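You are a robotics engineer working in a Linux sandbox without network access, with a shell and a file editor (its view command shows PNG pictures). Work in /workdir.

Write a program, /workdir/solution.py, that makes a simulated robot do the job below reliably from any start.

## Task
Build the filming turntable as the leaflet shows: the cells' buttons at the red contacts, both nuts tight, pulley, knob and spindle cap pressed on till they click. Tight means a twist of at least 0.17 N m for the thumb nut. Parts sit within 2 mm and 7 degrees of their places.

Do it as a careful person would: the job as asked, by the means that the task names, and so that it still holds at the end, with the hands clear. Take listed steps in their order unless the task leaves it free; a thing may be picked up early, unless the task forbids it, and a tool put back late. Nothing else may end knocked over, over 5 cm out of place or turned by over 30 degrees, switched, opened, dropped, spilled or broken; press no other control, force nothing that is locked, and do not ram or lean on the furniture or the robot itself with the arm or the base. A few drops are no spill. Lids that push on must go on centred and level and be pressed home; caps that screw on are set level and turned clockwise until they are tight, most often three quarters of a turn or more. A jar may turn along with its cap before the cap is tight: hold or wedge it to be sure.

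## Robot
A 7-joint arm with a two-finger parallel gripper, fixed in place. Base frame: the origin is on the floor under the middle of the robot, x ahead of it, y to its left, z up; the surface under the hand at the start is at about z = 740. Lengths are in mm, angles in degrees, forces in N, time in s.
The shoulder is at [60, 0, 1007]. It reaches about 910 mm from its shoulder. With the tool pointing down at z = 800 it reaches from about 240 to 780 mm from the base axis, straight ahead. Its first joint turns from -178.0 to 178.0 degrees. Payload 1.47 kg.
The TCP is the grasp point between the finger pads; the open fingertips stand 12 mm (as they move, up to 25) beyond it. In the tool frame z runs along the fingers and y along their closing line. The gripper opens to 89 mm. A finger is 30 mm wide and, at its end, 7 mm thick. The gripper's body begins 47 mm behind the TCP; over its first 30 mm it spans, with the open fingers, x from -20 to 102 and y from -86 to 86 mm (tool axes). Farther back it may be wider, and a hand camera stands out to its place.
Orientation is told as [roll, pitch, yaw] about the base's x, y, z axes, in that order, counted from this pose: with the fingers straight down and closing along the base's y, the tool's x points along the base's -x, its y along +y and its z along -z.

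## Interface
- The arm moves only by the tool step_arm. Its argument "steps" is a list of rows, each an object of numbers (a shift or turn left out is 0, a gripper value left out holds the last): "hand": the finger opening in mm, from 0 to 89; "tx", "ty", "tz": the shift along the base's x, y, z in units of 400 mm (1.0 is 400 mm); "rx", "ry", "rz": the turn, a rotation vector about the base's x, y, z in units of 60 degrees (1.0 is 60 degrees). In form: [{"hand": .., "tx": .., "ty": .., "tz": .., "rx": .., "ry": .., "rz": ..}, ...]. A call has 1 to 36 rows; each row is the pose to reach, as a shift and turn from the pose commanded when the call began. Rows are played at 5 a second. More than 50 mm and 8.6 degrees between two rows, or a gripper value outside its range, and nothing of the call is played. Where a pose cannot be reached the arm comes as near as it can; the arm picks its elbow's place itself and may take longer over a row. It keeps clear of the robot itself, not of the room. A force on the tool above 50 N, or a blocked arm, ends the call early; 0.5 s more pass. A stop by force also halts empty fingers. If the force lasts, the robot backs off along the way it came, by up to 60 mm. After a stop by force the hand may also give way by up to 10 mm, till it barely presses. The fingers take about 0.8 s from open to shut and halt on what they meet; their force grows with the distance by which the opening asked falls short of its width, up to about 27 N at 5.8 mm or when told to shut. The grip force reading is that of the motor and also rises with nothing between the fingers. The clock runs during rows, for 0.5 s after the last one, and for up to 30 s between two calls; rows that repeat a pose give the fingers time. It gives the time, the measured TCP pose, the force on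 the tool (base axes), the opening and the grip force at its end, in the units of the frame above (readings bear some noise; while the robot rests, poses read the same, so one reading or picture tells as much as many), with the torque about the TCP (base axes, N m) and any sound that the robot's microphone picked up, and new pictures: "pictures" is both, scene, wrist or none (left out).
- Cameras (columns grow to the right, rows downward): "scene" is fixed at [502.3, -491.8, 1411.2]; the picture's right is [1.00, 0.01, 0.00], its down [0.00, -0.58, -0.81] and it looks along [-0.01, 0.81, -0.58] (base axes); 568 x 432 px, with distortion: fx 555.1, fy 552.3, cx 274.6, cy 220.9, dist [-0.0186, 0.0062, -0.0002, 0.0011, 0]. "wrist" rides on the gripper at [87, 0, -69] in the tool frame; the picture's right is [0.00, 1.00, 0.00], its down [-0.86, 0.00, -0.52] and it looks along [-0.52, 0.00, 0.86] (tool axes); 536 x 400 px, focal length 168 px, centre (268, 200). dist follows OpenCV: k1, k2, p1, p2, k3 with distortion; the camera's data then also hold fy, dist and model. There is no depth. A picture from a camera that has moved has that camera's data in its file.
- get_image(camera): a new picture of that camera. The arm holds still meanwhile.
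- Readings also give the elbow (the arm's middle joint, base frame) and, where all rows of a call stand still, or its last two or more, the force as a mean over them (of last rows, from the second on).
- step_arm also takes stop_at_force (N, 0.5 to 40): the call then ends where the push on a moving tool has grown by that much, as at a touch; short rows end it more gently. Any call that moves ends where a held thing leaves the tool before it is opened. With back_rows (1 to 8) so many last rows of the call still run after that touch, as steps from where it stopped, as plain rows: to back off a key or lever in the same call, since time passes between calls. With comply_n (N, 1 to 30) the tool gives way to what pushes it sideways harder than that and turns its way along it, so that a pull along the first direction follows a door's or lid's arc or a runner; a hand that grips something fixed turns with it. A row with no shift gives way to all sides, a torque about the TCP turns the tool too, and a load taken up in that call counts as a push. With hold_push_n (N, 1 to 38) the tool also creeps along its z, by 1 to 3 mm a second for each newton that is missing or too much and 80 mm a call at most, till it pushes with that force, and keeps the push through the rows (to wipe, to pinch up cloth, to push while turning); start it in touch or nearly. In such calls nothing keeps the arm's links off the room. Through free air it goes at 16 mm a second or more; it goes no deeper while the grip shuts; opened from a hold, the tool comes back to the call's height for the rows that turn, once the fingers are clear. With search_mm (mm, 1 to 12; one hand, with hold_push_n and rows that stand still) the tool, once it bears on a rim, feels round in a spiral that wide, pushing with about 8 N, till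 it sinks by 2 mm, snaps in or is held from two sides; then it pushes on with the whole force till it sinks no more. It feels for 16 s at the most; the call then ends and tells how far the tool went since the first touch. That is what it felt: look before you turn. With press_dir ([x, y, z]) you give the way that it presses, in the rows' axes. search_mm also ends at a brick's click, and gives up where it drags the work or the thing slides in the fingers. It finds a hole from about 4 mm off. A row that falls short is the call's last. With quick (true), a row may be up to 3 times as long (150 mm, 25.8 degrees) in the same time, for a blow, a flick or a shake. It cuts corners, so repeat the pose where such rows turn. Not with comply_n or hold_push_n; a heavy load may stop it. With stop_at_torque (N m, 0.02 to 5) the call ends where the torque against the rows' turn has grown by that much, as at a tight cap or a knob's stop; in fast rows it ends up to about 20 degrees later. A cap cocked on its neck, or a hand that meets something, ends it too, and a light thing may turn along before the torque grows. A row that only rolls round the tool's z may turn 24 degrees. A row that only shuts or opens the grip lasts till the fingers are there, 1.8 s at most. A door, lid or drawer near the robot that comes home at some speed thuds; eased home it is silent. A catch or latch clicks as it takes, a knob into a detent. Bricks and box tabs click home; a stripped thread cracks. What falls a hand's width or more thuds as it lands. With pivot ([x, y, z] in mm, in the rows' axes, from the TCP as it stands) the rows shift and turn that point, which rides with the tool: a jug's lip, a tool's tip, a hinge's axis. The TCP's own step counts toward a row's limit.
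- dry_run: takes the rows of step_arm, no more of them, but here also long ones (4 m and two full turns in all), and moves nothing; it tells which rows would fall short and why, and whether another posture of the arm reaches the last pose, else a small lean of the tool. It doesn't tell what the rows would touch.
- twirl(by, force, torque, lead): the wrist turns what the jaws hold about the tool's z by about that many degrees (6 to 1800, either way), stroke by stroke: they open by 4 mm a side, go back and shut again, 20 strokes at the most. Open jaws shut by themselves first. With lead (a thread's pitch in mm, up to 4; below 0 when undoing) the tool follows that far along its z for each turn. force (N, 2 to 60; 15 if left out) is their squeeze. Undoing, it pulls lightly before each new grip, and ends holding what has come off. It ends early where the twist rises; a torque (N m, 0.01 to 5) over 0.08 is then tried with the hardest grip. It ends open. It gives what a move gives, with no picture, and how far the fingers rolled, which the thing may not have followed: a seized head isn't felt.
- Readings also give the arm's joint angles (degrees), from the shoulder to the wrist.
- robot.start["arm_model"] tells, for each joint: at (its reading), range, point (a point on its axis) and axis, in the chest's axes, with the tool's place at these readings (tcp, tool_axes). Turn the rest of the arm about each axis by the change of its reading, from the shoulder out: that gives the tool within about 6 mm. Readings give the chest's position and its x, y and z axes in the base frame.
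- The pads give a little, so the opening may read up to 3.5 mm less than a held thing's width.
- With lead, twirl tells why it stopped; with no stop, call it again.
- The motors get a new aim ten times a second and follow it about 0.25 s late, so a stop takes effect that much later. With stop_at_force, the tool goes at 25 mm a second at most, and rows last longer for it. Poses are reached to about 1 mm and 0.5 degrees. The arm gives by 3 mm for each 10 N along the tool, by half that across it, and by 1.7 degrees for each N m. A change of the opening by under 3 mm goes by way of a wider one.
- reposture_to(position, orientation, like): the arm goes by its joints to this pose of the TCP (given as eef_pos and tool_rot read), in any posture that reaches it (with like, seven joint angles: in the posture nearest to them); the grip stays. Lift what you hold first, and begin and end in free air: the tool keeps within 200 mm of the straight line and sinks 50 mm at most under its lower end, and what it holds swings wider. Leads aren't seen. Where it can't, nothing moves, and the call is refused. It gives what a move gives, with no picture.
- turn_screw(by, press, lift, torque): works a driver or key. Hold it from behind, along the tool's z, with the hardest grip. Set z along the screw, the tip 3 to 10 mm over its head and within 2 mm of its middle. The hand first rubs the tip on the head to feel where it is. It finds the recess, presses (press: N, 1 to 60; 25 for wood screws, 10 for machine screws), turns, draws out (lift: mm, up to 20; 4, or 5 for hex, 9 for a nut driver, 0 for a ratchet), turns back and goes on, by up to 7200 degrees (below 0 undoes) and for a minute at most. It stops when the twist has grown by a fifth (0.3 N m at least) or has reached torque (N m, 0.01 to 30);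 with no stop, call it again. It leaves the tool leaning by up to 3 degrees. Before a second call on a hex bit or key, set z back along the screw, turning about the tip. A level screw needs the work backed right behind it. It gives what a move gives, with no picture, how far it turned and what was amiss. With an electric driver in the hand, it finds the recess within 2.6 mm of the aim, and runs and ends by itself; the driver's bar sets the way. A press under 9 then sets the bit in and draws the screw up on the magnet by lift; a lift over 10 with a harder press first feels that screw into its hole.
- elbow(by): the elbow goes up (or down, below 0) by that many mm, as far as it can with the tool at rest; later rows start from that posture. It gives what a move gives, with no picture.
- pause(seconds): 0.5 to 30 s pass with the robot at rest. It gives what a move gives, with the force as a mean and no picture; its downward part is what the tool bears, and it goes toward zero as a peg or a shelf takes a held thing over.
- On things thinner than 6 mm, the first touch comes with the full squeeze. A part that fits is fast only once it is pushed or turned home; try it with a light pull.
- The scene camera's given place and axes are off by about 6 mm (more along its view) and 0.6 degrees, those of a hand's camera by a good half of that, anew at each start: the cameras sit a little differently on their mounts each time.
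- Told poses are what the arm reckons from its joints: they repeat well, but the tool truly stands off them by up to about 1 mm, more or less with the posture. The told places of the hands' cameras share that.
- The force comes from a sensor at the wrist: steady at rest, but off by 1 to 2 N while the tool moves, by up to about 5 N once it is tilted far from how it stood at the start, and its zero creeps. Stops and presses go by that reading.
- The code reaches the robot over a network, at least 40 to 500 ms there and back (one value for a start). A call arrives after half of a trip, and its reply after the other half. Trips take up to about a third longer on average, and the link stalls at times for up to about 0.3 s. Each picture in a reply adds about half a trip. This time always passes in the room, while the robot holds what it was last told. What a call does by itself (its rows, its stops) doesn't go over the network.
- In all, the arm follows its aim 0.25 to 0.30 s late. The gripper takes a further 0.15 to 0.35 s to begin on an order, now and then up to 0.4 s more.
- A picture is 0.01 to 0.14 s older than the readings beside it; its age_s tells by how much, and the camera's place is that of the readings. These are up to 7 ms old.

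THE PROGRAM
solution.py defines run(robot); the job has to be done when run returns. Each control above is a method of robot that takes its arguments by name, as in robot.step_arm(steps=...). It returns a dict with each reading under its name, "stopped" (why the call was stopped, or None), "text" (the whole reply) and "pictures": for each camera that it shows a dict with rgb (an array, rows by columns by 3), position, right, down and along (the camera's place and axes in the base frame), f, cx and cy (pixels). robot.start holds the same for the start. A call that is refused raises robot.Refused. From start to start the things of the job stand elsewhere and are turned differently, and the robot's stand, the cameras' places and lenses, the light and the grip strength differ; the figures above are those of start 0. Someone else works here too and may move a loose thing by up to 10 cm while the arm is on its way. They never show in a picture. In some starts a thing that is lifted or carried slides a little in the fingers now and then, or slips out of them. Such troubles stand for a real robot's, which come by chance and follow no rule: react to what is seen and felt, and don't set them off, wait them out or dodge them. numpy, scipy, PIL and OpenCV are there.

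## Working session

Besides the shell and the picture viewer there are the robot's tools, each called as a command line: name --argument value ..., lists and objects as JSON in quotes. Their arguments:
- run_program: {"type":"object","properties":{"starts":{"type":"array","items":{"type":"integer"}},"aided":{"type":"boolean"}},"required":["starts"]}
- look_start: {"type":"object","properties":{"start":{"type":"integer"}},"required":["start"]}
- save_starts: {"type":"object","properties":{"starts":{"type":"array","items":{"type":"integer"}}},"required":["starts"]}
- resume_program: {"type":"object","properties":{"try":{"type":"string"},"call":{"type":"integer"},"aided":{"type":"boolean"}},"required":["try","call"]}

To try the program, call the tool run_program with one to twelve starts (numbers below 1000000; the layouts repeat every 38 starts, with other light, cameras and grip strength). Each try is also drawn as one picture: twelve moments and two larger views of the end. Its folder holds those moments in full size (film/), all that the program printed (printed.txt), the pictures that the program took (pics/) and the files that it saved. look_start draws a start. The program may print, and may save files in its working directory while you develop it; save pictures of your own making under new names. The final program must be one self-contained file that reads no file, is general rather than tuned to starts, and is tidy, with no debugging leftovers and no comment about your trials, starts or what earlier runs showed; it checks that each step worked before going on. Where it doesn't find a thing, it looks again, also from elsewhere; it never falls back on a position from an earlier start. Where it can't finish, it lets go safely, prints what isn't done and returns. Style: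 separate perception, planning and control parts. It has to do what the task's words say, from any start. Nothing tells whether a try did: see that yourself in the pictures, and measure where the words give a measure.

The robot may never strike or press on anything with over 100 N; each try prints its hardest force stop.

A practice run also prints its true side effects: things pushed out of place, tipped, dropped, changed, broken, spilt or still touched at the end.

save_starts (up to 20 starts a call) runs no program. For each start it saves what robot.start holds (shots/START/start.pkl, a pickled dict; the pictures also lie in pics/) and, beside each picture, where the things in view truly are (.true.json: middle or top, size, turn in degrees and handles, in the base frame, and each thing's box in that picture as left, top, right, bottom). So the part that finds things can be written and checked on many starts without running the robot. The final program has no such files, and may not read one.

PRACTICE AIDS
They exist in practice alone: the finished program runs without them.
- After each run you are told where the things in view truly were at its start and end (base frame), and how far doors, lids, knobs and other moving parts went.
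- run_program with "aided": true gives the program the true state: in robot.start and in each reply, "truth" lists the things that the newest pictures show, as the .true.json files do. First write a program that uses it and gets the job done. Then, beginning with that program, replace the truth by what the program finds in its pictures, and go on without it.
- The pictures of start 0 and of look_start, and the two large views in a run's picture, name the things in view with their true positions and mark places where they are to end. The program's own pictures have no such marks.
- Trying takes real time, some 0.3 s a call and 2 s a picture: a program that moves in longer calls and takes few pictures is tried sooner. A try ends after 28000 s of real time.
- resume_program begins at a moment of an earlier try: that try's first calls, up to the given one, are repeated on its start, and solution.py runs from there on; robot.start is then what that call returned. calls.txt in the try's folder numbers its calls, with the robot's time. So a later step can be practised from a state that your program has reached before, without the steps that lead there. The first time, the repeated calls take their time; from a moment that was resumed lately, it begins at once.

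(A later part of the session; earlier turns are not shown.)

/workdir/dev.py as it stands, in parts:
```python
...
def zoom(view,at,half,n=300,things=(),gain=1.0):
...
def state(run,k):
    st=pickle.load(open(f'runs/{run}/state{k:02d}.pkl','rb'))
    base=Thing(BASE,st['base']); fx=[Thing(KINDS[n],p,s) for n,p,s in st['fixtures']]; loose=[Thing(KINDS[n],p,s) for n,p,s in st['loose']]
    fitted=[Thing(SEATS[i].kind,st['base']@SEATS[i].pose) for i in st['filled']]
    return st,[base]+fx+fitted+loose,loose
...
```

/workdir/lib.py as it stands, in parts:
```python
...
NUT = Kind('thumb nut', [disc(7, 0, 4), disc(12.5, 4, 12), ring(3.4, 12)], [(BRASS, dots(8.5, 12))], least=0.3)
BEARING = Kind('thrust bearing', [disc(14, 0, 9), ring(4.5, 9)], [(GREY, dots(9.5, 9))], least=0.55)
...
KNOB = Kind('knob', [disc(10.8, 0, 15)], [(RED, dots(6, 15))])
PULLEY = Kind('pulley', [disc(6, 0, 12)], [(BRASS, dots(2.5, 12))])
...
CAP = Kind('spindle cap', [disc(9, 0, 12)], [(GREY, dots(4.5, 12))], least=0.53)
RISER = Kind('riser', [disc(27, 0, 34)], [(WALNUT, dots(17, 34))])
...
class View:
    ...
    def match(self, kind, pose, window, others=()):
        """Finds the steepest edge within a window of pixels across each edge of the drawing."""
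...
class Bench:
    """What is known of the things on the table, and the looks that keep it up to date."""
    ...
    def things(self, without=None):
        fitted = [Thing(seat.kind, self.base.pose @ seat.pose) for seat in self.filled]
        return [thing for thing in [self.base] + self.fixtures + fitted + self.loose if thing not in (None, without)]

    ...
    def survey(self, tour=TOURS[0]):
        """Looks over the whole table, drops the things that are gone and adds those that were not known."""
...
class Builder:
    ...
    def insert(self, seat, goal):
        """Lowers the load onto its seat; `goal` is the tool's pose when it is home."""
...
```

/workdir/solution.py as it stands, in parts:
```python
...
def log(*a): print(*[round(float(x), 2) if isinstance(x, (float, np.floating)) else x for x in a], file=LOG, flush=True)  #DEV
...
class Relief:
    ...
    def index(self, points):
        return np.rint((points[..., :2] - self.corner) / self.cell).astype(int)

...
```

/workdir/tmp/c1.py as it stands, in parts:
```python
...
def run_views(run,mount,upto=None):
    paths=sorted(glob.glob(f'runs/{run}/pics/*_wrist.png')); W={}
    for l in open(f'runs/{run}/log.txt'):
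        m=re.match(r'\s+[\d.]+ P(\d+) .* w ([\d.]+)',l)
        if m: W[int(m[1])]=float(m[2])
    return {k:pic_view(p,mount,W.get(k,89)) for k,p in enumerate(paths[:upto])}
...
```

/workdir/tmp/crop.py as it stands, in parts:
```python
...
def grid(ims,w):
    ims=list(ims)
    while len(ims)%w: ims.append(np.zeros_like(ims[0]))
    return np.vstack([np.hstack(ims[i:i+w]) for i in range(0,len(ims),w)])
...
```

run_program --starts '[39,40,41,42,43,45,48,49,50,51,52,53]' --aided true

```text
start 39: the simulator could not run this start; take another

start 40: the simulator could not run this start; take another

start 41: the program did not end by itself; ended at 72 s after 22 calls; force stops 0; side effects: none; picture: runs/020_start41/film.png
truly, at the start (base frame, mm): turntable base middle [434.0, 529.0, 773.0], turned -45.0 degrees; small motor middle [231.0, 564.0, 752.0], turned -71.0 degrees; idler wheel middle [101.0, 757.0, 747.0], turned 66.0 degrees; thrust bearing middle [328.0, 360.0, 744.0], turned 129.0 degrees; drive wheel middle [153.0, 612.0, 748.0], turned -98.0 degrees; steel ball middle [233.0, 436.0, 748.0], turned 92.0 degrees; steel ball middle [303.0, 494.0, 748.0], turned -47.0 degrees; steel ball middle [723.0, 375.0, 748.0], turned -81.0 degrees; steel ball middle [576.0, 177.0, 748.0], turned -103.0 degrees; cell cover middle [631.0, 391.0, 759.0], turned -45.0 degrees; control board middle [390.0, 334.0, 751.0], turned -144.0 degrees; turntable platter middle [231.0, 727.0, 747.0], turned -41.0 degrees; walnut riser middle [58.0, 680.0, 757.0], turned -45.0 degrees; drive pulley middle [316.0, 449.0, 746.0], turned 74.0 degrees; teal cell middle [525.0, 344.0, 757.0], turned -45.0 degrees; teal cell middle [585.0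, 285.0, 757.0], turned -45.0 degrees
truly, at the end (base frame, mm): turntable base middle [434.0, 529.0, 773.0], turned -45.0 degrees; small motor middle [231.0, 564.0, 752.0], turned -71.0 degrees; idler wheel middle [101.0, 757.0, 747.0], turned 66.0 degrees; thrust bearing middle [328.0, 360.0, 744.0], turned 129.0 degrees; drive wheel middle [153.0, 612.0, 748.0], turned -98.0 degrees; steel ball middle [233.0, 436.0, 748.0], turned 92.0 degrees; steel ball middle [303.0, 494.0, 748.0], turned -47.0 degrees; steel ball middle [723.0, 375.0, 748.0], turned -81.0 degrees; steel ball middle [576.0, 177.0, 748.0], turned -103.0 degrees; cell cover middle [631.0, 391.0, 759.0], turned -45.0 degrees; control board middle [390.0, 334.0, 751.0], turned -144.0 degrees; turntable platter middle [231.0, 727.0, 747.0], turned -41.0 degrees; walnut riser middle [58.0, 680.0, 757.0], turned -45.0 degrees; drive pulley middle [316.0, 449.0, 746.0], turned 74.0 degrees; teal cell middle [525.0, 344.0, 757.0], turned -45.0 degrees; teal cell middle [585.0, 285.0, 757.0], turned -45.0 degrees

start 42: the program ran to its end; ended at 1174 s after 383 calls; force stops 0; side effects: none; picture: runs/020_start42/film.png
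truly, at the start (base frame, mm): turntable base middle [533.0, 356.0, 773.0], turned -41.0 degrees; small motor middle [613.0, 30.0, 752.0], turned -72.0 degrees; idler wheel middle [226.0, 594.0, 747.0], turned -70.0 degrees; thrust bearing middle [368.0, 212.0, 744.0], turned 142.0 degrees; drive wheel middle [304.0, 380.0, 748.0], turned -152.0 degrees; steel ball middle [456.0, 266.0, 748.0], turned 104.0 degrees; steel ball middle [534.0, 91.0, 748.0], turned -66.0 degrees; steel ball middle [701.0, 6.0, 748.0], turned -41.0 degrees; steel ball middle [548.0, 22.0, 748.0], turned -107.0 degrees; cell cover middle [738.0, 214.0, 759.0], turned -45.0 degrees; control board middle [784.0, 256.0, 755.0], turned 35.0 degrees; turntable platter middle [354.0, 539.0, 747.0], turned -35.0 degrees; walnut riser middle [187.0, 431.0, 757.0], turned -6.0 degrees; drive pulley middle [372.0, 290.0, 746.0], turned -173.0 degrees; teal cell middle [631.0, 167.0, 757.0], turned -45.0 degrees; teal cell middle [691.0, 108.0, 757.0], turned -45.0 degrees
truly, at the end (base frame, mm): turntable base middle [533.0, 356.0, 773.0], turned -41.0 degrees; small motor middle [540.0, 350.0, 762.0], turned -41.0 degrees; cell cover middle [612.0, 334.0, 777.0], turned -41.0 degrees; control board middle [568.0, 276.0, 769.0], turned -41.0 degrees; turntable platter middle [493.0, 392.0, 791.0], turned -46.0 degrees; walnut riser middle [492.0, 392.0, 806.0], turned -32.0 degrees; drive pulley middle [540.0, 350.0, 773.0], turned 102.0 degrees; teal cell middle [602.0, 323.0, 764.0], turned -41.0 degrees; thumb nut middle [644.0, 305.0, 785.0], turned -25.0 degrees; thumb nut middle [578.0, 363.0, 785.0], turned 9.0 degrees; speed knob middle [568.0, 276.0, 779.0], turned -62.0 degrees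; turntable leaflet middle [675.0, 516.0, 873.0], turned -45.0 degrees; parts rest middle [689.0, 166.0, 748.0], turned -45.0 degrees
The turntable is built.

start 43: the program did not end by itself; ended at 74 s after 24 calls; force stops 0; side effects: none; picture: runs/020_start43/film.png
truly, at the start (base frame, mm): turntable base middle [473.0, 559.0, 773.0], turned -52.0 degrees; small motor middle [327.0, 406.0, 752.0], turned -9.0 degrees; idler wheel middle [171.0, 568.0, 747.0], turned 9.0 degrees; thrust bearing middle [439.0, 405.0, 744.0], turned -13.0 degrees; drive wheel middle [162.0, 671.0, 748.0], turned -5.0 degrees; steel ball middle [602.0, 214.0, 748.0], turned 146.0 degrees; steel ball middle [424.0, 333.0, 748.0], turned 22.0 degrees; steel ball middle [556.0, 258.0, 748.0], turned -91.0 degrees; steel ball middle [574.0, 143.0, 748.0], turned -70.0 degrees; cell cover middle [702.0, 411.0, 759.0], turned -44.0 degrees; control board middle [756.0, 283.0, 751.0], turned -132.0 degrees; turntable platter middle [292.0, 734.0, 747.0], turned -53.0 degrees; walnut riser middle [268.0, 556.0, 757.0], turned 132.0 degrees; drive pulley middle [318.0, 505.0, 746.0], turned 81.0 degrees; teal cell middle [596.0, 363.0, 757.0], turned -44.0 degrees; teal cell middle [656.0, 304.0, 757.0], turned -44.0 degrees
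truly, at the end (base frame, mm): turntable base middle [473.0, 559.0, 773.0], turned -52.0 degrees; small motor middle [327.0, 406.0, 752.0], turned -9.0 degrees; idler wheel middle [171.0, 568.0, 747.0], turned 9.0 degrees; thrust bearing middle [439.0, 405.0, 744.0], turned -13.0 degrees; drive wheel middle [162.0, 671.0, 748.0], turned -5.0 degrees; steel ball middle [602.0, 214.0, 748.0], turned 146.0 degrees; steel ball middle [424.0, 333.0, 748.0], turned 22.0 degrees; steel ball middle [556.0, 258.0, 748.0], turned -91.0 degrees; steel ball middle [574.0, 143.0, 748.0], turned -70.0 degrees; cell cover middle [702.0, 411.0, 759.0], turned -44.0 degrees; control board middle [756.0, 283.0, 751.0], turned -132.0 degrees; turntable platter middle [292.0, 734.0, 747.0], turned -53.0 degrees; walnut riser middle [268.0, 556.0, 757.0], turned 132.0 degrees; drive pulley middle [318.0, 505.0, 746.0], turned 81.0 degrees; teal cell middle [596.0, 363.0, 757.0], turned -44.0 degrees; teal cell middle [656.0, 304.0, 757.0], turned -44.0 degrees

start 45: the simulator could not run this start; take another

start 48: the program ran to its end; ended at 1274 s after 405 calls; force stops 0; side effects: none; picture: runs/020_start48/film.png
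truly, at the start (base frame, mm): turntable base middle [590.0, -219.0, 773.0], turned -94.0 degrees; small motor middle [474.0, -273.0, 752.0], turned 140.0 degrees; idler wheel middle [459.0, 44.0, 747.0], turned 74.0 degrees; thrust bearing middle [377.0, -371.0, 744.0], turned 1.0 degrees; drive wheel middle [433.0, 111.0, 748.0], turned -10.0 degrees; steel ball middle [457.0, -123.0, 748.0], turned 80.0 degrees; steel ball middle [432.0, -158.0, 748.0], turned 11.0 degrees; steel ball middle [619.0, -567.0, 748.0], turned -26.0 degrees; steel ball middle [421.0, -589.0, 748.0], turned 10.0 degrees; cell cover middle [623.0, -470.0, 759.0], turned -90.0 degrees; control board middle [708.0, -521.0, 751.0], turned 52.0 degrees; turntable platter middle [573.0, 6.0, 747.0], turned -92.0 degrees; walnut riser middle [711.0, 109.0, 757.0], turned 148.0 degrees; drive pulley middle [456.0, -195.0, 746.0], turned -1.0 degrees; teal cell middle [515.0, -428.0, 757.0], turned -90.0 degrees; teal cell middle [515.0, -512.0, 757.0], turned -90.0 degrees
truly, at the end (base frame, mm): turntable base middle [590.0, -217.0, 773.0], turned -93.0 degrees; small motor middle [589.0, -227.0, 762.0], turned 87.0 degrees; cell cover middle [621.0, -293.0, 777.0], turned -93.0 degrees; control board middle [548.0, -294.0, 769.0], turned -93.0 degrees; turntable platter middle [594.0, -164.0, 791.0], turned -111.0 degrees; walnut riser middle [593.0, -164.0, 806.0], turned 115.0 degrees; drive pulley middle [589.0, -227.0, 773.0], turned -66.0 degrees; teal cell middle [605.0, -292.0, 763.0], turned -93.0 degrees; thumb nut middle [623.0, -249.0, 785.0], turned 106.0 degrees; thumb nut middle [617.0, -337.0, 785.0], turned 8.0 degrees; speed knob middle [548.0, -294.0, 779.0],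 turned 84.0 degrees; turntable leaflet middle [798.0, -207.0, 873.0], turned -89.0 degrees; parts rest middle [555.0, -470.0, 748.0], turned -90.0 degrees
The turntable is built.

start 49: the program did not end by itself; ended at 73 s after 23 calls; force stops 0; side effects: none; picture: runs/020_start49/film.png
truly, at the start (base frame, mm): turntable base middle [436.0, 501.0, 773.0], turned -41.0 degrees; small motor middle [375.0, 327.0, 752.0], turned -174.0 degrees; idler wheel middle [240.0, 454.0, 747.0], turned 116.0 degrees; thrust bearing middle [135.0, 532.0, 744.0], turned -109.0 degrees; drive wheel middle [214.0, 554.0, 748.0], turned 115.0 degrees; steel ball middle [662.0, 127.0, 748.0], turned -19.0 degrees; steel ball middle [460.0, 192.0, 748.0], turned 96.0 degrees; steel ball middle [758.0, 349.0, 748.0], turned -26.0 degrees; steel ball middle [571.0, 145.0, 748.0], turned -35.0 degrees; cell cover middle [668.0, 338.0, 759.0], turned -42.0 degrees; control board middle [496.0, 254.0, 757.0], turned -44.0 degrees; turntable platter middle [279.0, 675.0, 747.0], turned -45.0 degrees; walnut riser middle [112.0, 617.0, 757.0], turned 139.0 degrees; drive pulley middle [277.0, 406.0, 746.0], turned -8.0 degrees; teal cell middle [564.0, 287.0, 757.0], turned -42.0 degrees; teal cell middle [626.0, 230.0, 757.0], turned -42.0 degrees
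truly, at the end (base frame, mm): turntable base middle [436.0, 501.0, 773.0], turned -41.0 degrees; small motor middle [375.0, 327.0, 752.0], turned -174.0 degrees; idler wheel middle [240.0, 454.0, 747.0], turned 116.0 degrees; thrust bearing middle [135.0, 532.0, 744.0], turned -109.0 degrees; drive wheel middle [214.0, 554.0, 748.0], turned 115.0 degrees; steel ball middle [662.0, 127.0, 748.0], turned -19.0 degrees; steel ball middle [460.0, 192.0, 748.0], turned 96.0 degrees; steel ball middle [758.0, 349.0, 748.0], turned -26.0 degrees; steel ball middle [571.0, 145.0, 748.0], turned -35.0 degrees; cell cover middle [668.0, 338.0, 759.0], turned -42.0 degrees; control board middle [496.0, 254.0, 757.0], turned -44.0 degrees; turntable platter middle [279.0, 675.0, 747.0], turned -45.0 degrees; walnut riser middle [112.0, 617.0, 757.0], turned 139.0 degrees; drive pulley middle [277.0, 406.0, 746.0], turned -8.0 degrees; teal cell middle [564.0, 287.0, 757.0], turned -42.0 degrees; teal cell middle [626.0, 230.0, 757.0], turned -42.0 degrees

start 50: the program ran to its end; ended at 1431 s after 409 calls; force stops 0; side effects: none; picture: runs/020_start50/film.png
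truly, at the start (base frame, mm): turntable base middle [548.0, 475.0, 773.0], turned -46.0 degrees; small motor middle [292.0, 449.0, 752.0], turned -10.0 degrees; idler wheel middle [322.0, 388.0, 747.0], turned -148.0 degrees; thrust bearing middle [439.0, 377.0, 744.0], turned 139.0 degrees; drive wheel middle [261.0, 701.0, 748.0], turned 22.0 degrees; steel ball middle [562.0, 172.0, 748.0], turned -6.0 degrees; steel ball middle [540.0, 261.0, 748.0], turned -153.0 degrees; steel ball middle [614.0, 102.0, 748.0], turned -70.0 degrees; steel ball middle [479.0, 233.0, 748.0], turned 114.0 degrees; cell cover middle [796.0, 324.0, 759.0], turned -43.0 degrees; control board middle [644.0, 207.0, 755.0], turned -51.0 degrees; turntable platter middle [395.0, 654.0, 747.0], turned -41.0 degrees; walnut riser middle [215.0, 591.0, 757.0], turned 17.0 degrees; drive pulley middle [500.0, 321.0, 746.0], turned -105.0 degrees; teal cell middle [692.0, 274.0, 757.0], turned -43.0 degrees; teal cell middle [753.0, 216.0, 757.0], turned -43.0 degrees
truly, at the end (base frame, mm): turntable base middle [548.0, 475.0, 773.0], turned -46.0 degrees; small motor middle [554.0, 469.0, 762.0], turned 134.0 degrees; cell cover middle [624.0, 445.0, 777.0], turned -46.0 degrees; control board middle [576.0, 392.0, 769.0], turned -46.0 degrees; turntable platter middle [511.0, 513.0, 791.0], turned -58.0 degrees; walnut riser middle [512.0, 512.0, 806.0], turned -11.0 degrees; teal cell middle [614.0, 436.0, 763.0], turned -47.0 degrees; thumb nut middle [655.0, 414.0, 785.0], turned -22.0 degrees; thumb nut middle [594.0, 478.0, 785.0], turned -11.0 degrees; speed knob middle [576.0, 392.0, 779.0], turned -178.0 degrees; turntable leaflet middle [726.0, 609.0, 873.0], turned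 -45.0 degrees; parts rest middle [750.0, 274.0, 748.0], turned -43.0 degrees
Trying again: the fingers did not close on the thrust bearing as they should
The turntable is built.

start 51: the program did not end by itself; ended at 75 s after 23 calls; force stops 0; side effects: none; picture: runs/020_start51/film.png
truly, at the start (base frame, mm): turntable base middle [510.0, 378.0, 773.0], turned -49.0 degrees; small motor middle [448.0, 145.0, 752.0], turned -160.0 degrees; idler wheel middle [346.0, 270.0, 747.0], turned -110.0 degrees; thrust bearing middle [494.0, 188.0, 744.0], turned -32.0 degrees; drive wheel middle [331.0, 362.0, 748.0], turned 13.0 degrees; steel ball middle [368.0, 201.0, 748.0], turned 42.0 degrees; steel ball middle [524.0, 73.0, 748.0], turned -14.0 degrees; steel ball middle [547.0, 176.0, 748.0], turned 122.0 degrees; steel ball middle [803.0, 135.0, 748.0], turned -148.0 degrees; cell cover middle [738.0, 214.0, 759.0], turned -45.0 degrees; control board middle [614.0, -4.0, 751.0], turned 114.0 degrees; turntable platter middle [311.0, 572.0, 747.0], turned 82.0 degrees; walnut riser middle [137.0, 432.0, 757.0], turned -31.0 degrees; drive pulley middle [416.0, 317.0, 746.0], turned 48.0 degrees; teal cell middle [631.0, 167.0, 757.0], turned -45.0 degrees; teal cell middle [691.0, 108.0, 757.0], turned -45.0 degrees
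truly, at the end (base frame, mm): turntable base middle [510.0, 378.0, 773.0], turned -49.0 degrees; small motor middle [448.0, 145.0, 752.0], turned -160.0 degrees; idler wheel middle [346.0, 270.0, 747.0], turned -110.0 degrees; thrust bearing middle [494.0, 188.0, 744.0], turned -32.0 degrees; drive wheel middle [331.0, 362.0, 748.0], turned 13.0 degrees; steel ball middle [368.0, 201.0, 748.0], turned 42.0 degrees; steel ball middle [524.0, 73.0, 748.0], turned -14.0 degrees; steel ball middle [547.0, 176.0, 748.0], turned 122.0 degrees; steel ball middle [803.0, 135.0, 748.0], turned -148.0 degrees; cell cover middle [738.0, 214.0, 759.0], turned -45.0 degrees; control board middle [614.0, -4.0, 751.0], turned 114.0 degrees; turntable platter middle [311.0, 572.0, 747.0], turned 82.0 degrees; walnut riser middle [137.0, 432.0, 757.0], turned -31.0 degrees; drive pulley middle [416.0, 317.0, 746.0], turned 48.0 degrees; teal cell middle [631.0, 167.0, 757.0], turned -45.0 degrees; teal cell middle [691.0, 108.0, 757.0], turned -45.0 degrees

start 52: the program ran to its end; ended at 1337 s after 398 calls; force stops 0; side effects: none; picture: runs/020_start52/film.png
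truly, at the start (base frame, mm): turntable base middle [489.0, 383.0, 773.0], turned -52.0 degrees; small motor middle [289.0, 335.0, 752.0], turned 158.0 degrees; idler wheel middle [205.0, 637.0, 747.0], turned 128.0 degrees; thrust bearing middle [428.0, 246.0, 744.0], turned 22.0 degrees; drive wheel middle [219.0, 400.0, 748.0], turned 23.0 degrees; steel ball middle [647.0, 35.0, 748.0], turned 69.0 degrees; steel ball middle [351.0, 210.0, 748.0], turned -80.0 degrees; steel ball middle [733.0, 305.0, 748.0], turned 94.0 degrees; steel ball middle [711.0, 80.0, 748.0], turned -111.0 degrees; cell cover middle [702.0, 250.0, 759.0], turned -45.0 degrees; control board middle [592.0, 85.0, 755.0], turned -131.0 degrees; turntable platter middle [327.0, 541.0, 747.0], turned 137.0 degrees; walnut riser middle [140.0, 505.0, 757.0], turned -96.0 degrees; drive pulley middle [346.0, 300.0, 746.0], turned -58.0 degrees; teal cell middle [596.0, 203.0, 757.0], turned -45.0 degrees; teal cell middle [655.0, 143.0, 757.0], turned -45.0 degrees
truly, at the end (base frame, mm): turntable base middle [489.0, 383.0, 773.0], turned -52.0 degrees; small motor middle [495.0, 375.0, 762.0], turned -52.0 degrees; cell cover middle [562.0, 347.0, 777.0], turned -52.0 degrees; control board middle [509.0, 297.0, 769.0], turned -52.0 degrees; turntable platter middle [456.0, 425.0, 791.0], turned 130.0 degrees; walnut riser middle [455.0, 425.0, 806.0], turned -123.0 degrees; drive pulley middle [495.0, 375.0, 773.0], turned 23.0 degrees; teal cell middle [550.0, 337.0, 763.0], turned -52.0 degrees; thumb nut middle [589.0, 312.0, 785.0], turned -145.0 degrees; thumb nut middle [535.0, 381.0, 785.0], turned 16.0 degrees; speed knob middle [509.0, 297.0, 779.0], turned -119.0 degrees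; turntable leaflet middle [591.0, 574.0, 873.0], turned -44.0 degrees; parts rest middle [654.0, 202.0, 748.0], turned -45.0 degrees
Trying again: the arm was stopped in row 15: the held thing left the tool; the commanded pose is now the measured one
The turntable is built.

start 53: the simulator could not run this start; take another
```

```bash
cd /workdir && free -m && cat /sys/fs/cgroup/memory.max /sys/fs/cgroup/memory.events /sys/fs/cgroup/memory.peak 2>/dev/null; ls runs | grep 020; for s in 41 43 49 51; do echo "-- $s"; cat runs/020_start$s/printed.txt | tail -3; tail -2 runs/020_start$s/log.txt | cut -c1-200; done; ls runs/020_start39 2>/dev/null; df -h /workdir | tail -1; du -sh runs
```

```text
               total        used        free      shared  buff/cache   available
Mem:            3984         301        3766          13          82        3683
Swap:              0           0           0
020_start39
020_start40
020_start41
020_start42
020_start43
020_start45
020_start48
020_start49
020_start50
020_start51
020_start52
020_start53
-- 41
  found drive wheel 0 [(array([153.07, 612.28, 740.7 ]), np.float64(0.89), 0)]
  found cover 0 [(array([632.02, 390.95, 757.7 ]), np.float64(0.83), 0)]
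-- 43
  found drive wheel 0 [(array([161.83, 670.16, 740.3 ]), np.float64(0.9), 0)]
  found cover 0 [(array([701.58, 410.18, 757.3 ]), np.float64(0.94), 0)]
-- 49
  found drive wheel 0 [(array([213.46, 552.96, 739.8 ]), np.float64(0.9), 0)]
  found cover 0 [(array([667.7 , 337.83, 756.8 ]), np.float64(0.92), 0)]
-- 51
  found cover 0 [(array([735.36, 211.8 , 756.7 ]), np.float64(0.9), 0)]
  found cell 0 [(array([629.1, 165.7, 747.7]), np.float64(0.74), 0), (array([688.35, 106.16, 747.7 ]), np.float64(0.72), 0)]
log.txt
pics
printed.txt
solution.py
/dev/vda        252G  2.6G   79G   4% /
1.1G	runs
```

```bash
cd /workdir && for s in 39 40 45 53; do echo "-- $s"; cat runs/020_start$s/printed.txt | tail -3; tail -1 runs/020_start$s/log.txt | cut -c1-200; done; dmesg 2>/dev/null | tail -8; export OMP_NUM_THREADS=1 OPENBLAS_NUM_THREADS=1; cat > tmp/m1.py <<'EOF'
import sys,resource; sys.path.insert(0,'.')
from tmp.c1 import *
rss=lambda: resource.getrusage(resource.RUSAGE_SELF).ru_maxrss//1024
print('import',rss())
run='020_start42'; st,things,loose=state(run,0); V=run_views(run,st['mount'].copy(),19); print('views',rss())
class A: pass
b=Bench(A()); b.table=st['table']; b.base=things[0]; b.tour=lambda *a:[V[k] for k in range(9,19)]
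t=time.time(); b.survey(); print('survey',rss(),time.time()-t,len(b.loose))
EOF
python tmp/m1.py
```

```text
-- 39
  found cell 0 [(array([507.98,   7.2 , 747.9 ]), np.float64(0.68), 0), (array([506.25,  91.05, 747.9 ]), np.float64(0.67), 0)]
-- 40
  found cell 0 [(array([618.8, 249.6, 747.9]), np.float64(0.77), 0), (array([559.63, 308.77, 747.9 ]), np.float64(0.75), 0)]
-- 45
  found cell 0 [(array([514.27, 306.97, 748.7 ]), np.float64(0.75), 0), (array([567.57, 242.59, 748.7 ]), np.float64(0.72), 0)]
-- 53
  found cell 0 [(array([515.16, 229.28, 747.9 ]), np.float64(0.74), 0), (array([444.56, 274.41, 747.9 ]), np.float64(0.73), 0)]
import 94
views 242
survey 649 49.96665692329407 19
```

```bash
cd /workdir && cat > tmp/sm.sh <<'EOF'
#!/bin/bash
# one-line-per-part summary of unusual events
for r in "$@"; do echo "### $r $(grep -m1 '^table' /workdir/runs/$r/log.txt | cut -c1-12) grip $(grep -m1 -B1 gripped /workdir/runs/$r/log.txt | grep -o 'w [0-9.]* [0-9.]*' | cut -d' ' -f3)"
python - "$r" <<'PY'
import sys,re
cur='';ev=[];strokes=[]
def flush():
    global ev,strokes
    if strokes:
        ev.append('N%d:'%strokes[-1][0]+','.join('%d%s'%(b-a,'s' if s else '') for t,a,b,s in strokes[-4:])+' stops%d'%sum(s for *_,s in strokes))
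    if ev: print(' ',cur,'|',' ; '.join(ev))
    ev=[];strokes=[]
nd=0
for l in open(f'/workdir/runs/{sys.argv[1]}/log.txt'):
    if l.startswith('     '):
        if 'out of reach' in l or 'force on the tool' in l and 'asked' not in l and 'as much' not in l: ev.append('RAW '+l.split(']')[-1].strip()[:90])
        if 'crack' in l: ev.append('CRACK')
        continue
    l=re.sub(r' +',' ',l.replace('np.float64','').replace('array','')).strip()
    if l.startswith('=='): flush(); cur=l[3:]; nd=0
    elif l.startswith('stroke '): p=l.split(); strokes.append((float(p[1]),float(p[2]),float(p[3]),'stopped' in l))
    elif l.startswith(('!!','LOST','move aside','peck','not there','gone','righting','regain')): ev.append(l[:130].replace('the arm was stopped in','').replace('; the commanded pose is now the measured one',''))
    elif l.startswith('draw'): ev.append('draw')
    elif l.startswith('stage'): ev.append(l[:10])
    elif l.startswith('slide') and l.split()[1:3]!=['0.0','0']: ev.append(l[:42])
    elif l.startswith('depth'):
        v=[float(x) for x in l[l.index('[')+1:l.index(']')].split()]
        exp={'cell':(0,6),'thumb':(6,),'ball':(4,),'spindle':(0,1.5),'platter':(0.5,)}.get(cur.split()[0],(0,))
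        if min(abs(v[2]-e) for e in exp)>1.3 or max(abs(v[0]),abs(v[1]))>1.3: ev.append('d%s%s'%(v,'S'*('snap' in l)))
    elif l.startswith('examined'):
        v=[float(x) for x in l[l.index('[')+1:l.index(']')].split()]; p=l.split()
        if float(p[-1])<.85*float(p[-3]) or float(p[-3])<.45: ev.append('ex%s %s/%s'%(v,p[-3],p[-1]))
flush()
PY
done
EOF
chmod +x tmp/sm.sh; tmp/sm.sh 020_start42 020_start48 020_start50 020_start52; ls -l --time-style=+%T runs/020_start{42,48,50,52}/{solution.py,state00.pkl,state18.pkl,film.png} | awk '{print $6,$7}'
```

```text
### 020_start42 table 740.6  grip 25.3
   | RAW out of reach, approached as far as the arm can: row 1
  thumb nut 209.0 call 68 | ex[0.51, -0.31, -1.75] 0.41/0.39 ; N2255:53s,51,3s,0s stops3
  thumb nut 364.2 call 115 | N2235:29s,51,6s,0s stops3
  control board 561.4 call 176 | move aside control board ; stage 12.1
  motor 648.1 call 204 | d[-0.05, 0.27, 6.2]
  ball 866.8 call 277 | ex[0.16, 0.29, -0.18] 0.42/0.4
  ball 954.2 call 305 | ex[0.9, -0.53, -4.17] -0.04/0.44 ; ex[0.27, 0.07, -5.4] -0.05/0.39
### 020_start48 table 741.1  grip 28.3
  cover 186.2 call 55 | slide 2.75 0 0.88 still [0.74] best 2.0 2 
  thumb nut 234.7 call 69 | N2198:39s,11s,0s,0s stops4
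  thumb nut 388.9 call 116 | N2190:26s,16s,0s,0s stops4
  control board 592.4 call 177 | RAW out of reach, approached as far as the arm can: row 1 ; RAW out of reach, approached as far as the arm can: row 1 ; RAW out of reach, approached as far as the arm can: row 1 ; move aside control board ; stage 15.4 ; RAW out of reach, approached as far as the arm can: row 1
  motor 779.9 call 228 | d[0.24, -0.06, 6.25]
  pulley 860.4 call 258 | d[-0.06, 0.74, 8.03] ; d[-0.06, 0.74, 8.03]
  idler wheel 948.1 call 288 | d[0.62, -0.22, 8.8] ; d[0.38, -1.34, 0.2]
### 020_start50 table 739.7  grip 28.4
   | RAW out of reach, approached as far as the arm can: row 1
  cover 191.5 call 54 | draw
  thumb nut 269.8 call 75 | N2213:52s,28s,0s,0s stops4
  thumb nut 506.2 call 128 | N2190:30s,13s,0s,0s stops4
  thrust bearing 666.5 call 175 | !! trouble the fingers did not close on the thrust bearing as they should call 182 ; LOST thrust bearing from [437.65 377.49 739.7 ] at [438. 377.4 765.7] call 185 [([378.0, 373.0, 744.0], 0)]
  control board 752.8 call 201 | move aside control board ; stage 4.17
  motor 850.1 call 229 | slide 1.5 0 0.43 still [0.31] best 1.5 0 0 ; d[0.01, 0.26, 4.6] ; d[1.07, 0.36, -1.5]
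  pulley 946.3 call 259 | d[0.09, 0.98, 8.12] ; d[0.09, 0.98, 8.12]
  ball 1135.1 call 317 | slide 2.0 0 0.57 still [0.47] best 2.0 0 0
  ball 1225.5 call 345 | ex[1.32, -0.18, 3.59] 0.76/0.61
  riser 1361.2 call 391 | d[-0.57, 0.14, 10.4] ; d[1.55, -2.14, 0.2]
### 020_start52 table 740.6  grip 21.0
  cell 131.8 call 37 | d[0.04, 0.0, 1.77]
  cover 187.7 call 54 | d[-0.4, 0.12, 11.4]
  thumb nut 236.0 call 69 | N2264:37s,51,24s,0s stops3
  thumb nut 408.9 call 116 | N2287:39s,51,51,1s stops2
  control board 634.2 call 177 | move aside control board ; stage 3.51
  motor 725.9 call 205 | d[-0.24, 0.37, 6.0] ; RAW out of reach, approached as far as the arm can: row 1
  pulley 827.4 call 236 | d[0.22, 0.66, 8.12] ; d[0.22, 0.66, 8.12] ; d[-0.13, -1.74, -0.98]S ; d[-0.13, -1.74, -0.98]S ; d[-0.17, -1.46, -0.98]S
  idler wheel 925.9 call 266 | d[-0.17, 0.42, 14.0] ; d[-0.06, -1.7, -0.8]
  riser 1243.8 call 367 | !! trouble  row 15: the held thing left the tool call 375 ; LOST riser from [139.81 505.52 740.6 ] at [312.2 488.9 853.9] call 379 [([223.0, 504.0, 757.0], 0)] ; d[-0.94, 0.49, 10.4]
00:00:00 runs/020_start42/film.png
15:18:16 runs/020_start42/solution.py
15:30:40 runs/020_start42/state00.pkl
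15:55:38 runs/020_start42/state18.pkl
00:00:00 runs/020_start48/film.png
15:18:15 runs/020_start48/solution.py
15:30:44 runs/020_start48/state00.pkl
15:58:31 runs/020_start48/state18.pkl
00:00:00 runs/020_start50/film.png
15:18:16 runs/020_start50/solution.py
15:30:37 runs/020_start50/state00.pkl
15:59:54 runs/020_start50/state18.pkl
00:00:00 runs/020_start52/film.png
15:18:15 runs/020_start52/solution.py
15:30:44 runs/020_start52/state00.pkl
15:58:56 runs/020_start52/state18.pkl
```

```bash
cd /workdir && grep -h -B1 -A1 "out of reach" runs/020_start{42,48,50,52}/log.txt | sed -e 's/  */ /g; s/out of reach, approached as far as the arm can//' | cut -c1-210 | head -40; cat runs/020_start48/calls.txt | head -3
```

```text
 26.9 P6 [470.6 315.4 835.3] w 88.8 0.2 F [0.1 0.1 0. ] T [-0.01 0.02 0. ] 
 28.3 [470. 315.5 835.3] w 88.8 0.0 F [-0.2 0.3 0.5] T [-0.03 -0.02 0.01] : row 1
 33.7 P7 [393.9 427.7 870.4] w 88.8 0.0 F [-0.1 0.2 0. ] T [-0.02 0. 0. ] 
--
 606.0 P65 [359.2 -34. 828.8] w 88.8 0.2 F [-0.1 -0.1 -0.4] T [-0.01 0.01 0.01] 
 607.7 [359.3 -33.7 829.1] w 88.8 0.1 F [-0.1 -0.2 -0.5] T [ 0. -0.01 0.01] : row 1
 610.5 P66 [ 306. -192.9 828.5] w 88.8 0.1 F [-0.1 -0.3 -0.1] T [0.02 0.01 0.02] 
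 613.3 P67 [ 233.8 -298.5 829.3] w 88.8 0.0 F [-0.2 -0.6 0. ] T [0.06 0. 0.04] 
 614.9 [ 233.7 -298.3 828.9] w 88.8 0.0 F [-0.3 -0.6 0. ] T [ 0.08 -0.02 0.05] : row 1
 617.7 P68 [ 155.8 -438.8 829.2] w 88.8 0.1 F [-0.3 -0.7 0.3] T [ 0.1 -0.01 0.04] 
 620.5 P69 [ 267.5 -575.5 829.1] w 88.8 0.0 F [-0.3 -0.5 0.1] T [ 0.05 -0.01 0.03] 
 621.9 [ 267. -575.5 829. ] w 88.8 0.0 F [-0.5 -0.7 0.3] T [ 0.09 -0.03 0.04] : row 1
 624.4 P70 [ 423.4 -625.2 828.9] w 88.8 0.1 F [-0.3 -0.5 -0.1] T [ 0.04 -0.01 0.05] 
--
 772.8 [ 547.8 -295.9 826.1] w 22.1 0.1 F [ 0.3 -0.3 0.3] T [0.03 0.07 0. ] 
 774.5 [ 547.7 -296.2 826.4] w 22.1 0.0 F [ 0. -0.5 0.5] T [0.06 0.04 0. ] : row 1
 776.3 P92 [ 532.2 -239.2 835.8] w 88.8 0.1 F [ 0.1 -0.2 0.4] T [0.03 0.03 0. ] 
--
 25.6 P5 [493.9 423.2 834.8] w 88.8 0.1 F [-0.4 0.2 -0.2] T [-0.03 -0.06 -0.01] 
 27.3 [494. 423. 835.] w 88.8 0.0 F [-0.1 0.1 0. ] T [-0.01 -0.02 0. ] : row 1
 30.9 P6 [494.2 423. 834.8] w 88.8 0.1 F [-0.2 0.1 -0.4] T [-0.02 -0.03 -0.01] 
--
 776.2 [489.4 382.5 816.6] w 29.4 0.1 F [ 0.4 -0.1 0.4] T [ 0.01 0.08 -0.04] 
 778.2 [489.3 382.5 816.7] w 29.4 0.1 F [0.4 0.2 0.4] T [-0.04 0.07 -0.04] : row 1
 782.3 P80 [451.9 294.6 828.9] w 89.0 0.1 F [0.7 0.2 0.7] T [-0.03 0.12 -0.04] 
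1 2.3 s step_arm
2 6.9 s step_arm
3 10.8 s step_arm
```

```bash
cd /workdir && export OMP_NUM_THREADS=1 OPENBLAS_NUM_THREADS=1 && cat > tmp/v6.py <<'EOF'
import sys; sys.path.insert(0,'.')
from tmp.c1 import *
run='020_start52'; ims=[]
st,things,loose=state(run,0); V=run_views(run,st['mount'].copy())
marks={}
cur=None
for l in open(f'runs/{run}/log.txt'):
    if l.startswith('=='): cur=' '.join(l.split()[1:-3])
    m=re.match(r'\s+[\d.]+ P(\d+) ',l)
    if m and cur: marks.setdefault(cur,[]).append(int(m[1]))
for kind in (KNOB,CAP,PULLEY,BEARING,NUT,RISER):
    t=max([t for t in loose if t.kind is kind],key=lambda t:t.score)
    for k in marks[kind.name][1:4:2]:
        ims.append(zoom(V[k],t.position+Z*kind.height/2,kind.radius*1.7,180))
cv2.imwrite('tmp/o.png',grid(ims,6))
EOF
python tmp/v6.py
```

```text
(no output)
```

View /workdir/tmp/o.png

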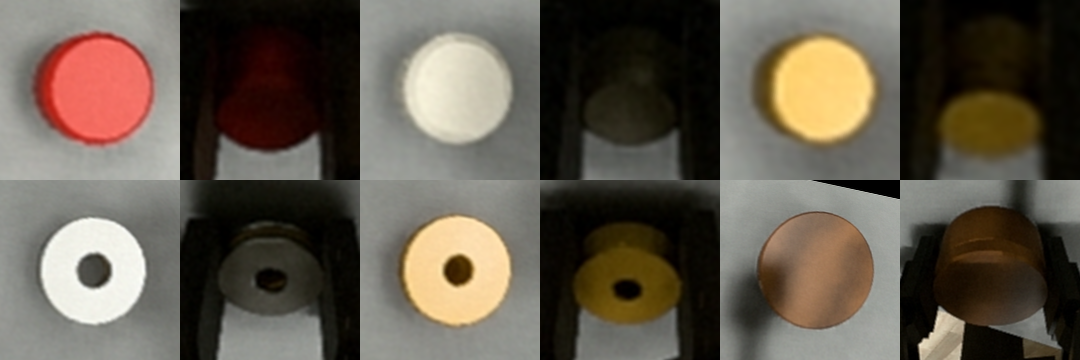

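```bash
cd /workdir && ls && wc -l src/*.py && cat mk.sh && cat src/a_head.py src/a_zdev.py src/b_solid.py
```

```text
ba.py
ctl0.py
dev.py
exp.py
geo.py
lib.py
log.txt
mk.sh
pics
runs
shots
solution.py
src
start0
tmp
   99 src/a_head.py
    8 src/a_zdev.py
   77 src/b_solid.py
  211 src/c_kit.py
  378 src/d_see.py
   61 src/e_reach.py
  257 src/f_plan.py
  107 src/g_arm.py
  628 src/h_job.py
 1826 total
#!/bin/bash
cd /workdir; cat src/[a-z]_*.py > lib.py; cp lib.py solution.py
"""Builds the filming turntable from its kit, in the leaflet's order.

The file has five parts: the drawings of the kit and of the hand, perception (edge models matched to the hand
camera's pictures), planning (grips, reach, clearance, paths), control (moves, touches, presses) and the job.
Lengths are in mm, angles in degrees, forces in N; poses are 4 x 4 matrices.
"""
import functools
import itertools
import re
from dataclasses import dataclass

import cv2
import numpy as np
from scipy import ndimage
from scipy.optimize import least_squares
from scipy.spatial.transform import Rotation


class Trouble(Exception):
    """A step did not work out; the message says what was seen or felt."""


# ======================================================================================================================
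# Geometry
# ======================================================================================================================

X, Y, Z = np.eye(3)


def frame(rotation=None, position=(0, 0, 0)):
    pose = np.eye(4)
    pose[:3, 3] = position
    if rotation is not None:
        pose[:3, :3] = rotation
    return pose


def shift(x=0.0, y=0.0, z=0.0):
    return frame(None, (x, y, z))


def turn(vector):
    """The pose that turns about the origin by a rotation vector in degrees."""
    return frame(Rotation.from_rotvec(np.asarray(vector, float), degrees=True).as_matrix())


def upright(x, y, z, yaw=0.0):
    return shift(x, y, z) @ turn(Z * yaw)


def moved(pose, by):
    return frame(pose[:3, :3], pose[:3, 3] + by)


def apply(pose, points):
    return np.asarray(points, float) @ pose[:3, :3].T + pose[:3, 3]


def inverse(pose):
    return frame(pose[:3, :3].T, -pose[:3, :3].T @ pose[:3, 3])


def turn_between(start, end):
    return Rotation.from_matrix(end[:3, :3] @ start[:3, :3].T).as_rotvec(degrees=True)


def norm(vector):
    return np.linalg.norm(vector, axis=-1)


def unit(vector):
    return vector / np.maximum(norm(vector), 1e-9)[..., None]


def wrap(angle):
    return (angle + 180.0) % 360.0 - 180.0


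def heading(vector):
    return np.degrees(np.arctan2(vector[..., 1], vector[..., 0]))


def direction(angle):
    angle = np.radians(angle)
    return np.stack([np.cos(angle), np.sin(angle), np.zeros_like(angle)], -1)


def yaw_of(pose):
    return heading(pose[:3, 0])


def tilt_of(pose):
    """How far the pose's z axis is from plumb, up or down."""
    return np.degrees(np.arccos(np.clip(np.abs(pose[..., 2, 2]), 0, 1)))


def apart(a, b):
    """The level distance between two poses."""
    return norm(a[:2, 3] - b[:2, 3])
import pickle  #DEV
np.set_printoptions(precision=2, suppress=True, linewidth=200)  #DEV
LOG = open('log.txt', 'a')  #DEV
def log(*a): print(*[round(float(x), 2) if isinstance(x, (float, np.floating)) else x for x in a], file=LOG, flush=True)  #DEV
def dump(b): pickle.dump(dict(table=b.bench.table, mount=b.arm.mount, base=b.bench.base.pose, fixtures=[(t.kind.name, t.pose, t.score) for t in b.bench.fixtures], loose=[(t.kind.name, t.pose, t.score) for t in b.bench.loose], filled=[[k for k, s in enumerate(SEATS) if s is f][0] for f in b.bench.filled], ground=b.bench.ground, time=b.arm.reply['time']), open('state%02d.pkl' % len(b.bench.filled), 'wb'))  #DEV
def truth_of(arm, name, pose):  #DEV
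    for t in arm.truth:  #DEV
        if name.split()[-1] in t['name'] and norm(np.array(t['centre']) - pose[:3, 3]) < 45: log('  TRUTH', t['name'], apply(inverse(pose), t['centre']), 'yaw', round(wrap(t['yaw'] - yaw_of(pose))), 'tilt', t['tilt'])  #DEV


# ======================================================================================================================
# Drawings: convex solids and their edges
# ======================================================================================================================

@dataclass
class Solid:
    """A convex body: its bounding planes (normal, offset) and samples of its edges.

    An edge sample holds its point, its tangent and the normals of the two faces that meet there.
    A solid without planes is a mere marking."""
    planes: np.ndarray
    edges: np.ndarray

    def placed(self, pose):
        normals = self.planes[:, :3] @ pose[:3, :3].T
        edges = self.edges @ pose[:3, :3].T
        edges[:, 0] += pose[:3, 3]
        return Solid(np.column_stack([normals, self.planes[:, 3] + normals @ pose[:3, 3]]), edges)

    def pierce(self, starts, ways, grow=0.0):
        """Where the lines start + t * way enter and leave the solid, as two arrays of t."""
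        room = self.planes[:, 3] + grow - starts @ self.planes[:, :3].T
        speed = ways @ self.planes[:, :3].T
        t = room / np.where(np.abs(speed) < 1e-9, 1e-9, speed)
        return np.where(speed <= -1e-9, t, -np.inf).max(-1), np.where(speed > -1e-9, t, np.inf).min(-1)


def prism(corners, low, high, spacing=2.0):
    """An upright solid over a convex outline, given anticlockwise."""
    corners = np.column_stack([corners, np.zeros(len(corners))])
    sides = np.roll(corners, -1, 0) - corners
    tangents, lengths = unit(sides), norm(sides)
    normals = np.cross(tangents, Z)
    count = max(8, round(lengths.sum() / spacing))
    along = (np.arange(count) + 0.5) * lengths.sum() / count
    side = np.searchsorted(np.cumsum(lengths), along)
    rim = corners[side] + tangents[side] * (along - np.cumsum(lengths)[side] + lengths[side])[:, None]
    up = np.tile(Z, (count, 1))
    if low == high:
        return Solid(np.zeros((0, 4)), np.stack([rim + Z * high, tangents[side], up, 0 * up], 1))
    edges = [np.stack([rim + Z * z, tangents[side], normals[side], up * way], 1) for z, way in ((low, -1), (high, 1))]
    for z in np.arange(low + spacing / 2, high, spacing):
        edges.append(np.stack([corners + Z * z, np.tile(Z, (len(corners), 1)), np.roll(normals, 1, 0), normals], 1))
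    planes = np.vstack([np.column_stack([normals, (normals * corners).sum(1)]), [0, 0, 1, high], [0, 0, -1, -low]])
    return Solid(planes, np.concatenate(edges))


def disc(radius, low, high, x=0.0, y=0.0, flats=np.inf, spacing=2.0):
    """An upright cylinder, with two flats if these are nearer to its axis than the radius."""
    count = 16 if radius < 7 else 32
    corners = direction((np.arange(count) + 0.5) * 360 / count)[:, :2] * radius * (1 + 3.3 / count ** 2)
    corners[:, 0] = np.clip(corners[:, 0], -flats, flats)
    return prism(corners + (x, y), low, high, spacing)


def ring(radius, z, x=0.0, y=0.0, flats=np.inf):
    """The rim of a hole or of a round marking."""
    return disc(radius, z, z, x, y, flats)


def block(length, width, low, high, x=0.0, y=0.0, corner=0.0, spacing=2.0):
    angles = (np.arange(4)[:, None] * 90 + (np.linspace(0, 90, 5) if corner else [45])).ravel()
    signs = np.repeat([(1, 1), (-1, 1), (-1, -1), (1, -1)], len(angles) // 4, 0)
    corners = signs * (length / 2 - corner, width / 2 - corner) + corner * direction(angles)[:, :2]
    return prism(corners + (x, y), low, high, spacing)


def hidden(solids, eye, points):
    """Which of the points lie behind one of the solids, seen from the eye."""
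    behind = np.zeros(len(points), bool)
    for solid in solids:
        if len(solid.planes):
            enter, leave = solid.pierce(eye, points - eye, -0.3)
            behind |= (enter < leave) & (enter < 1) & (leave > 0)
    return behind
```

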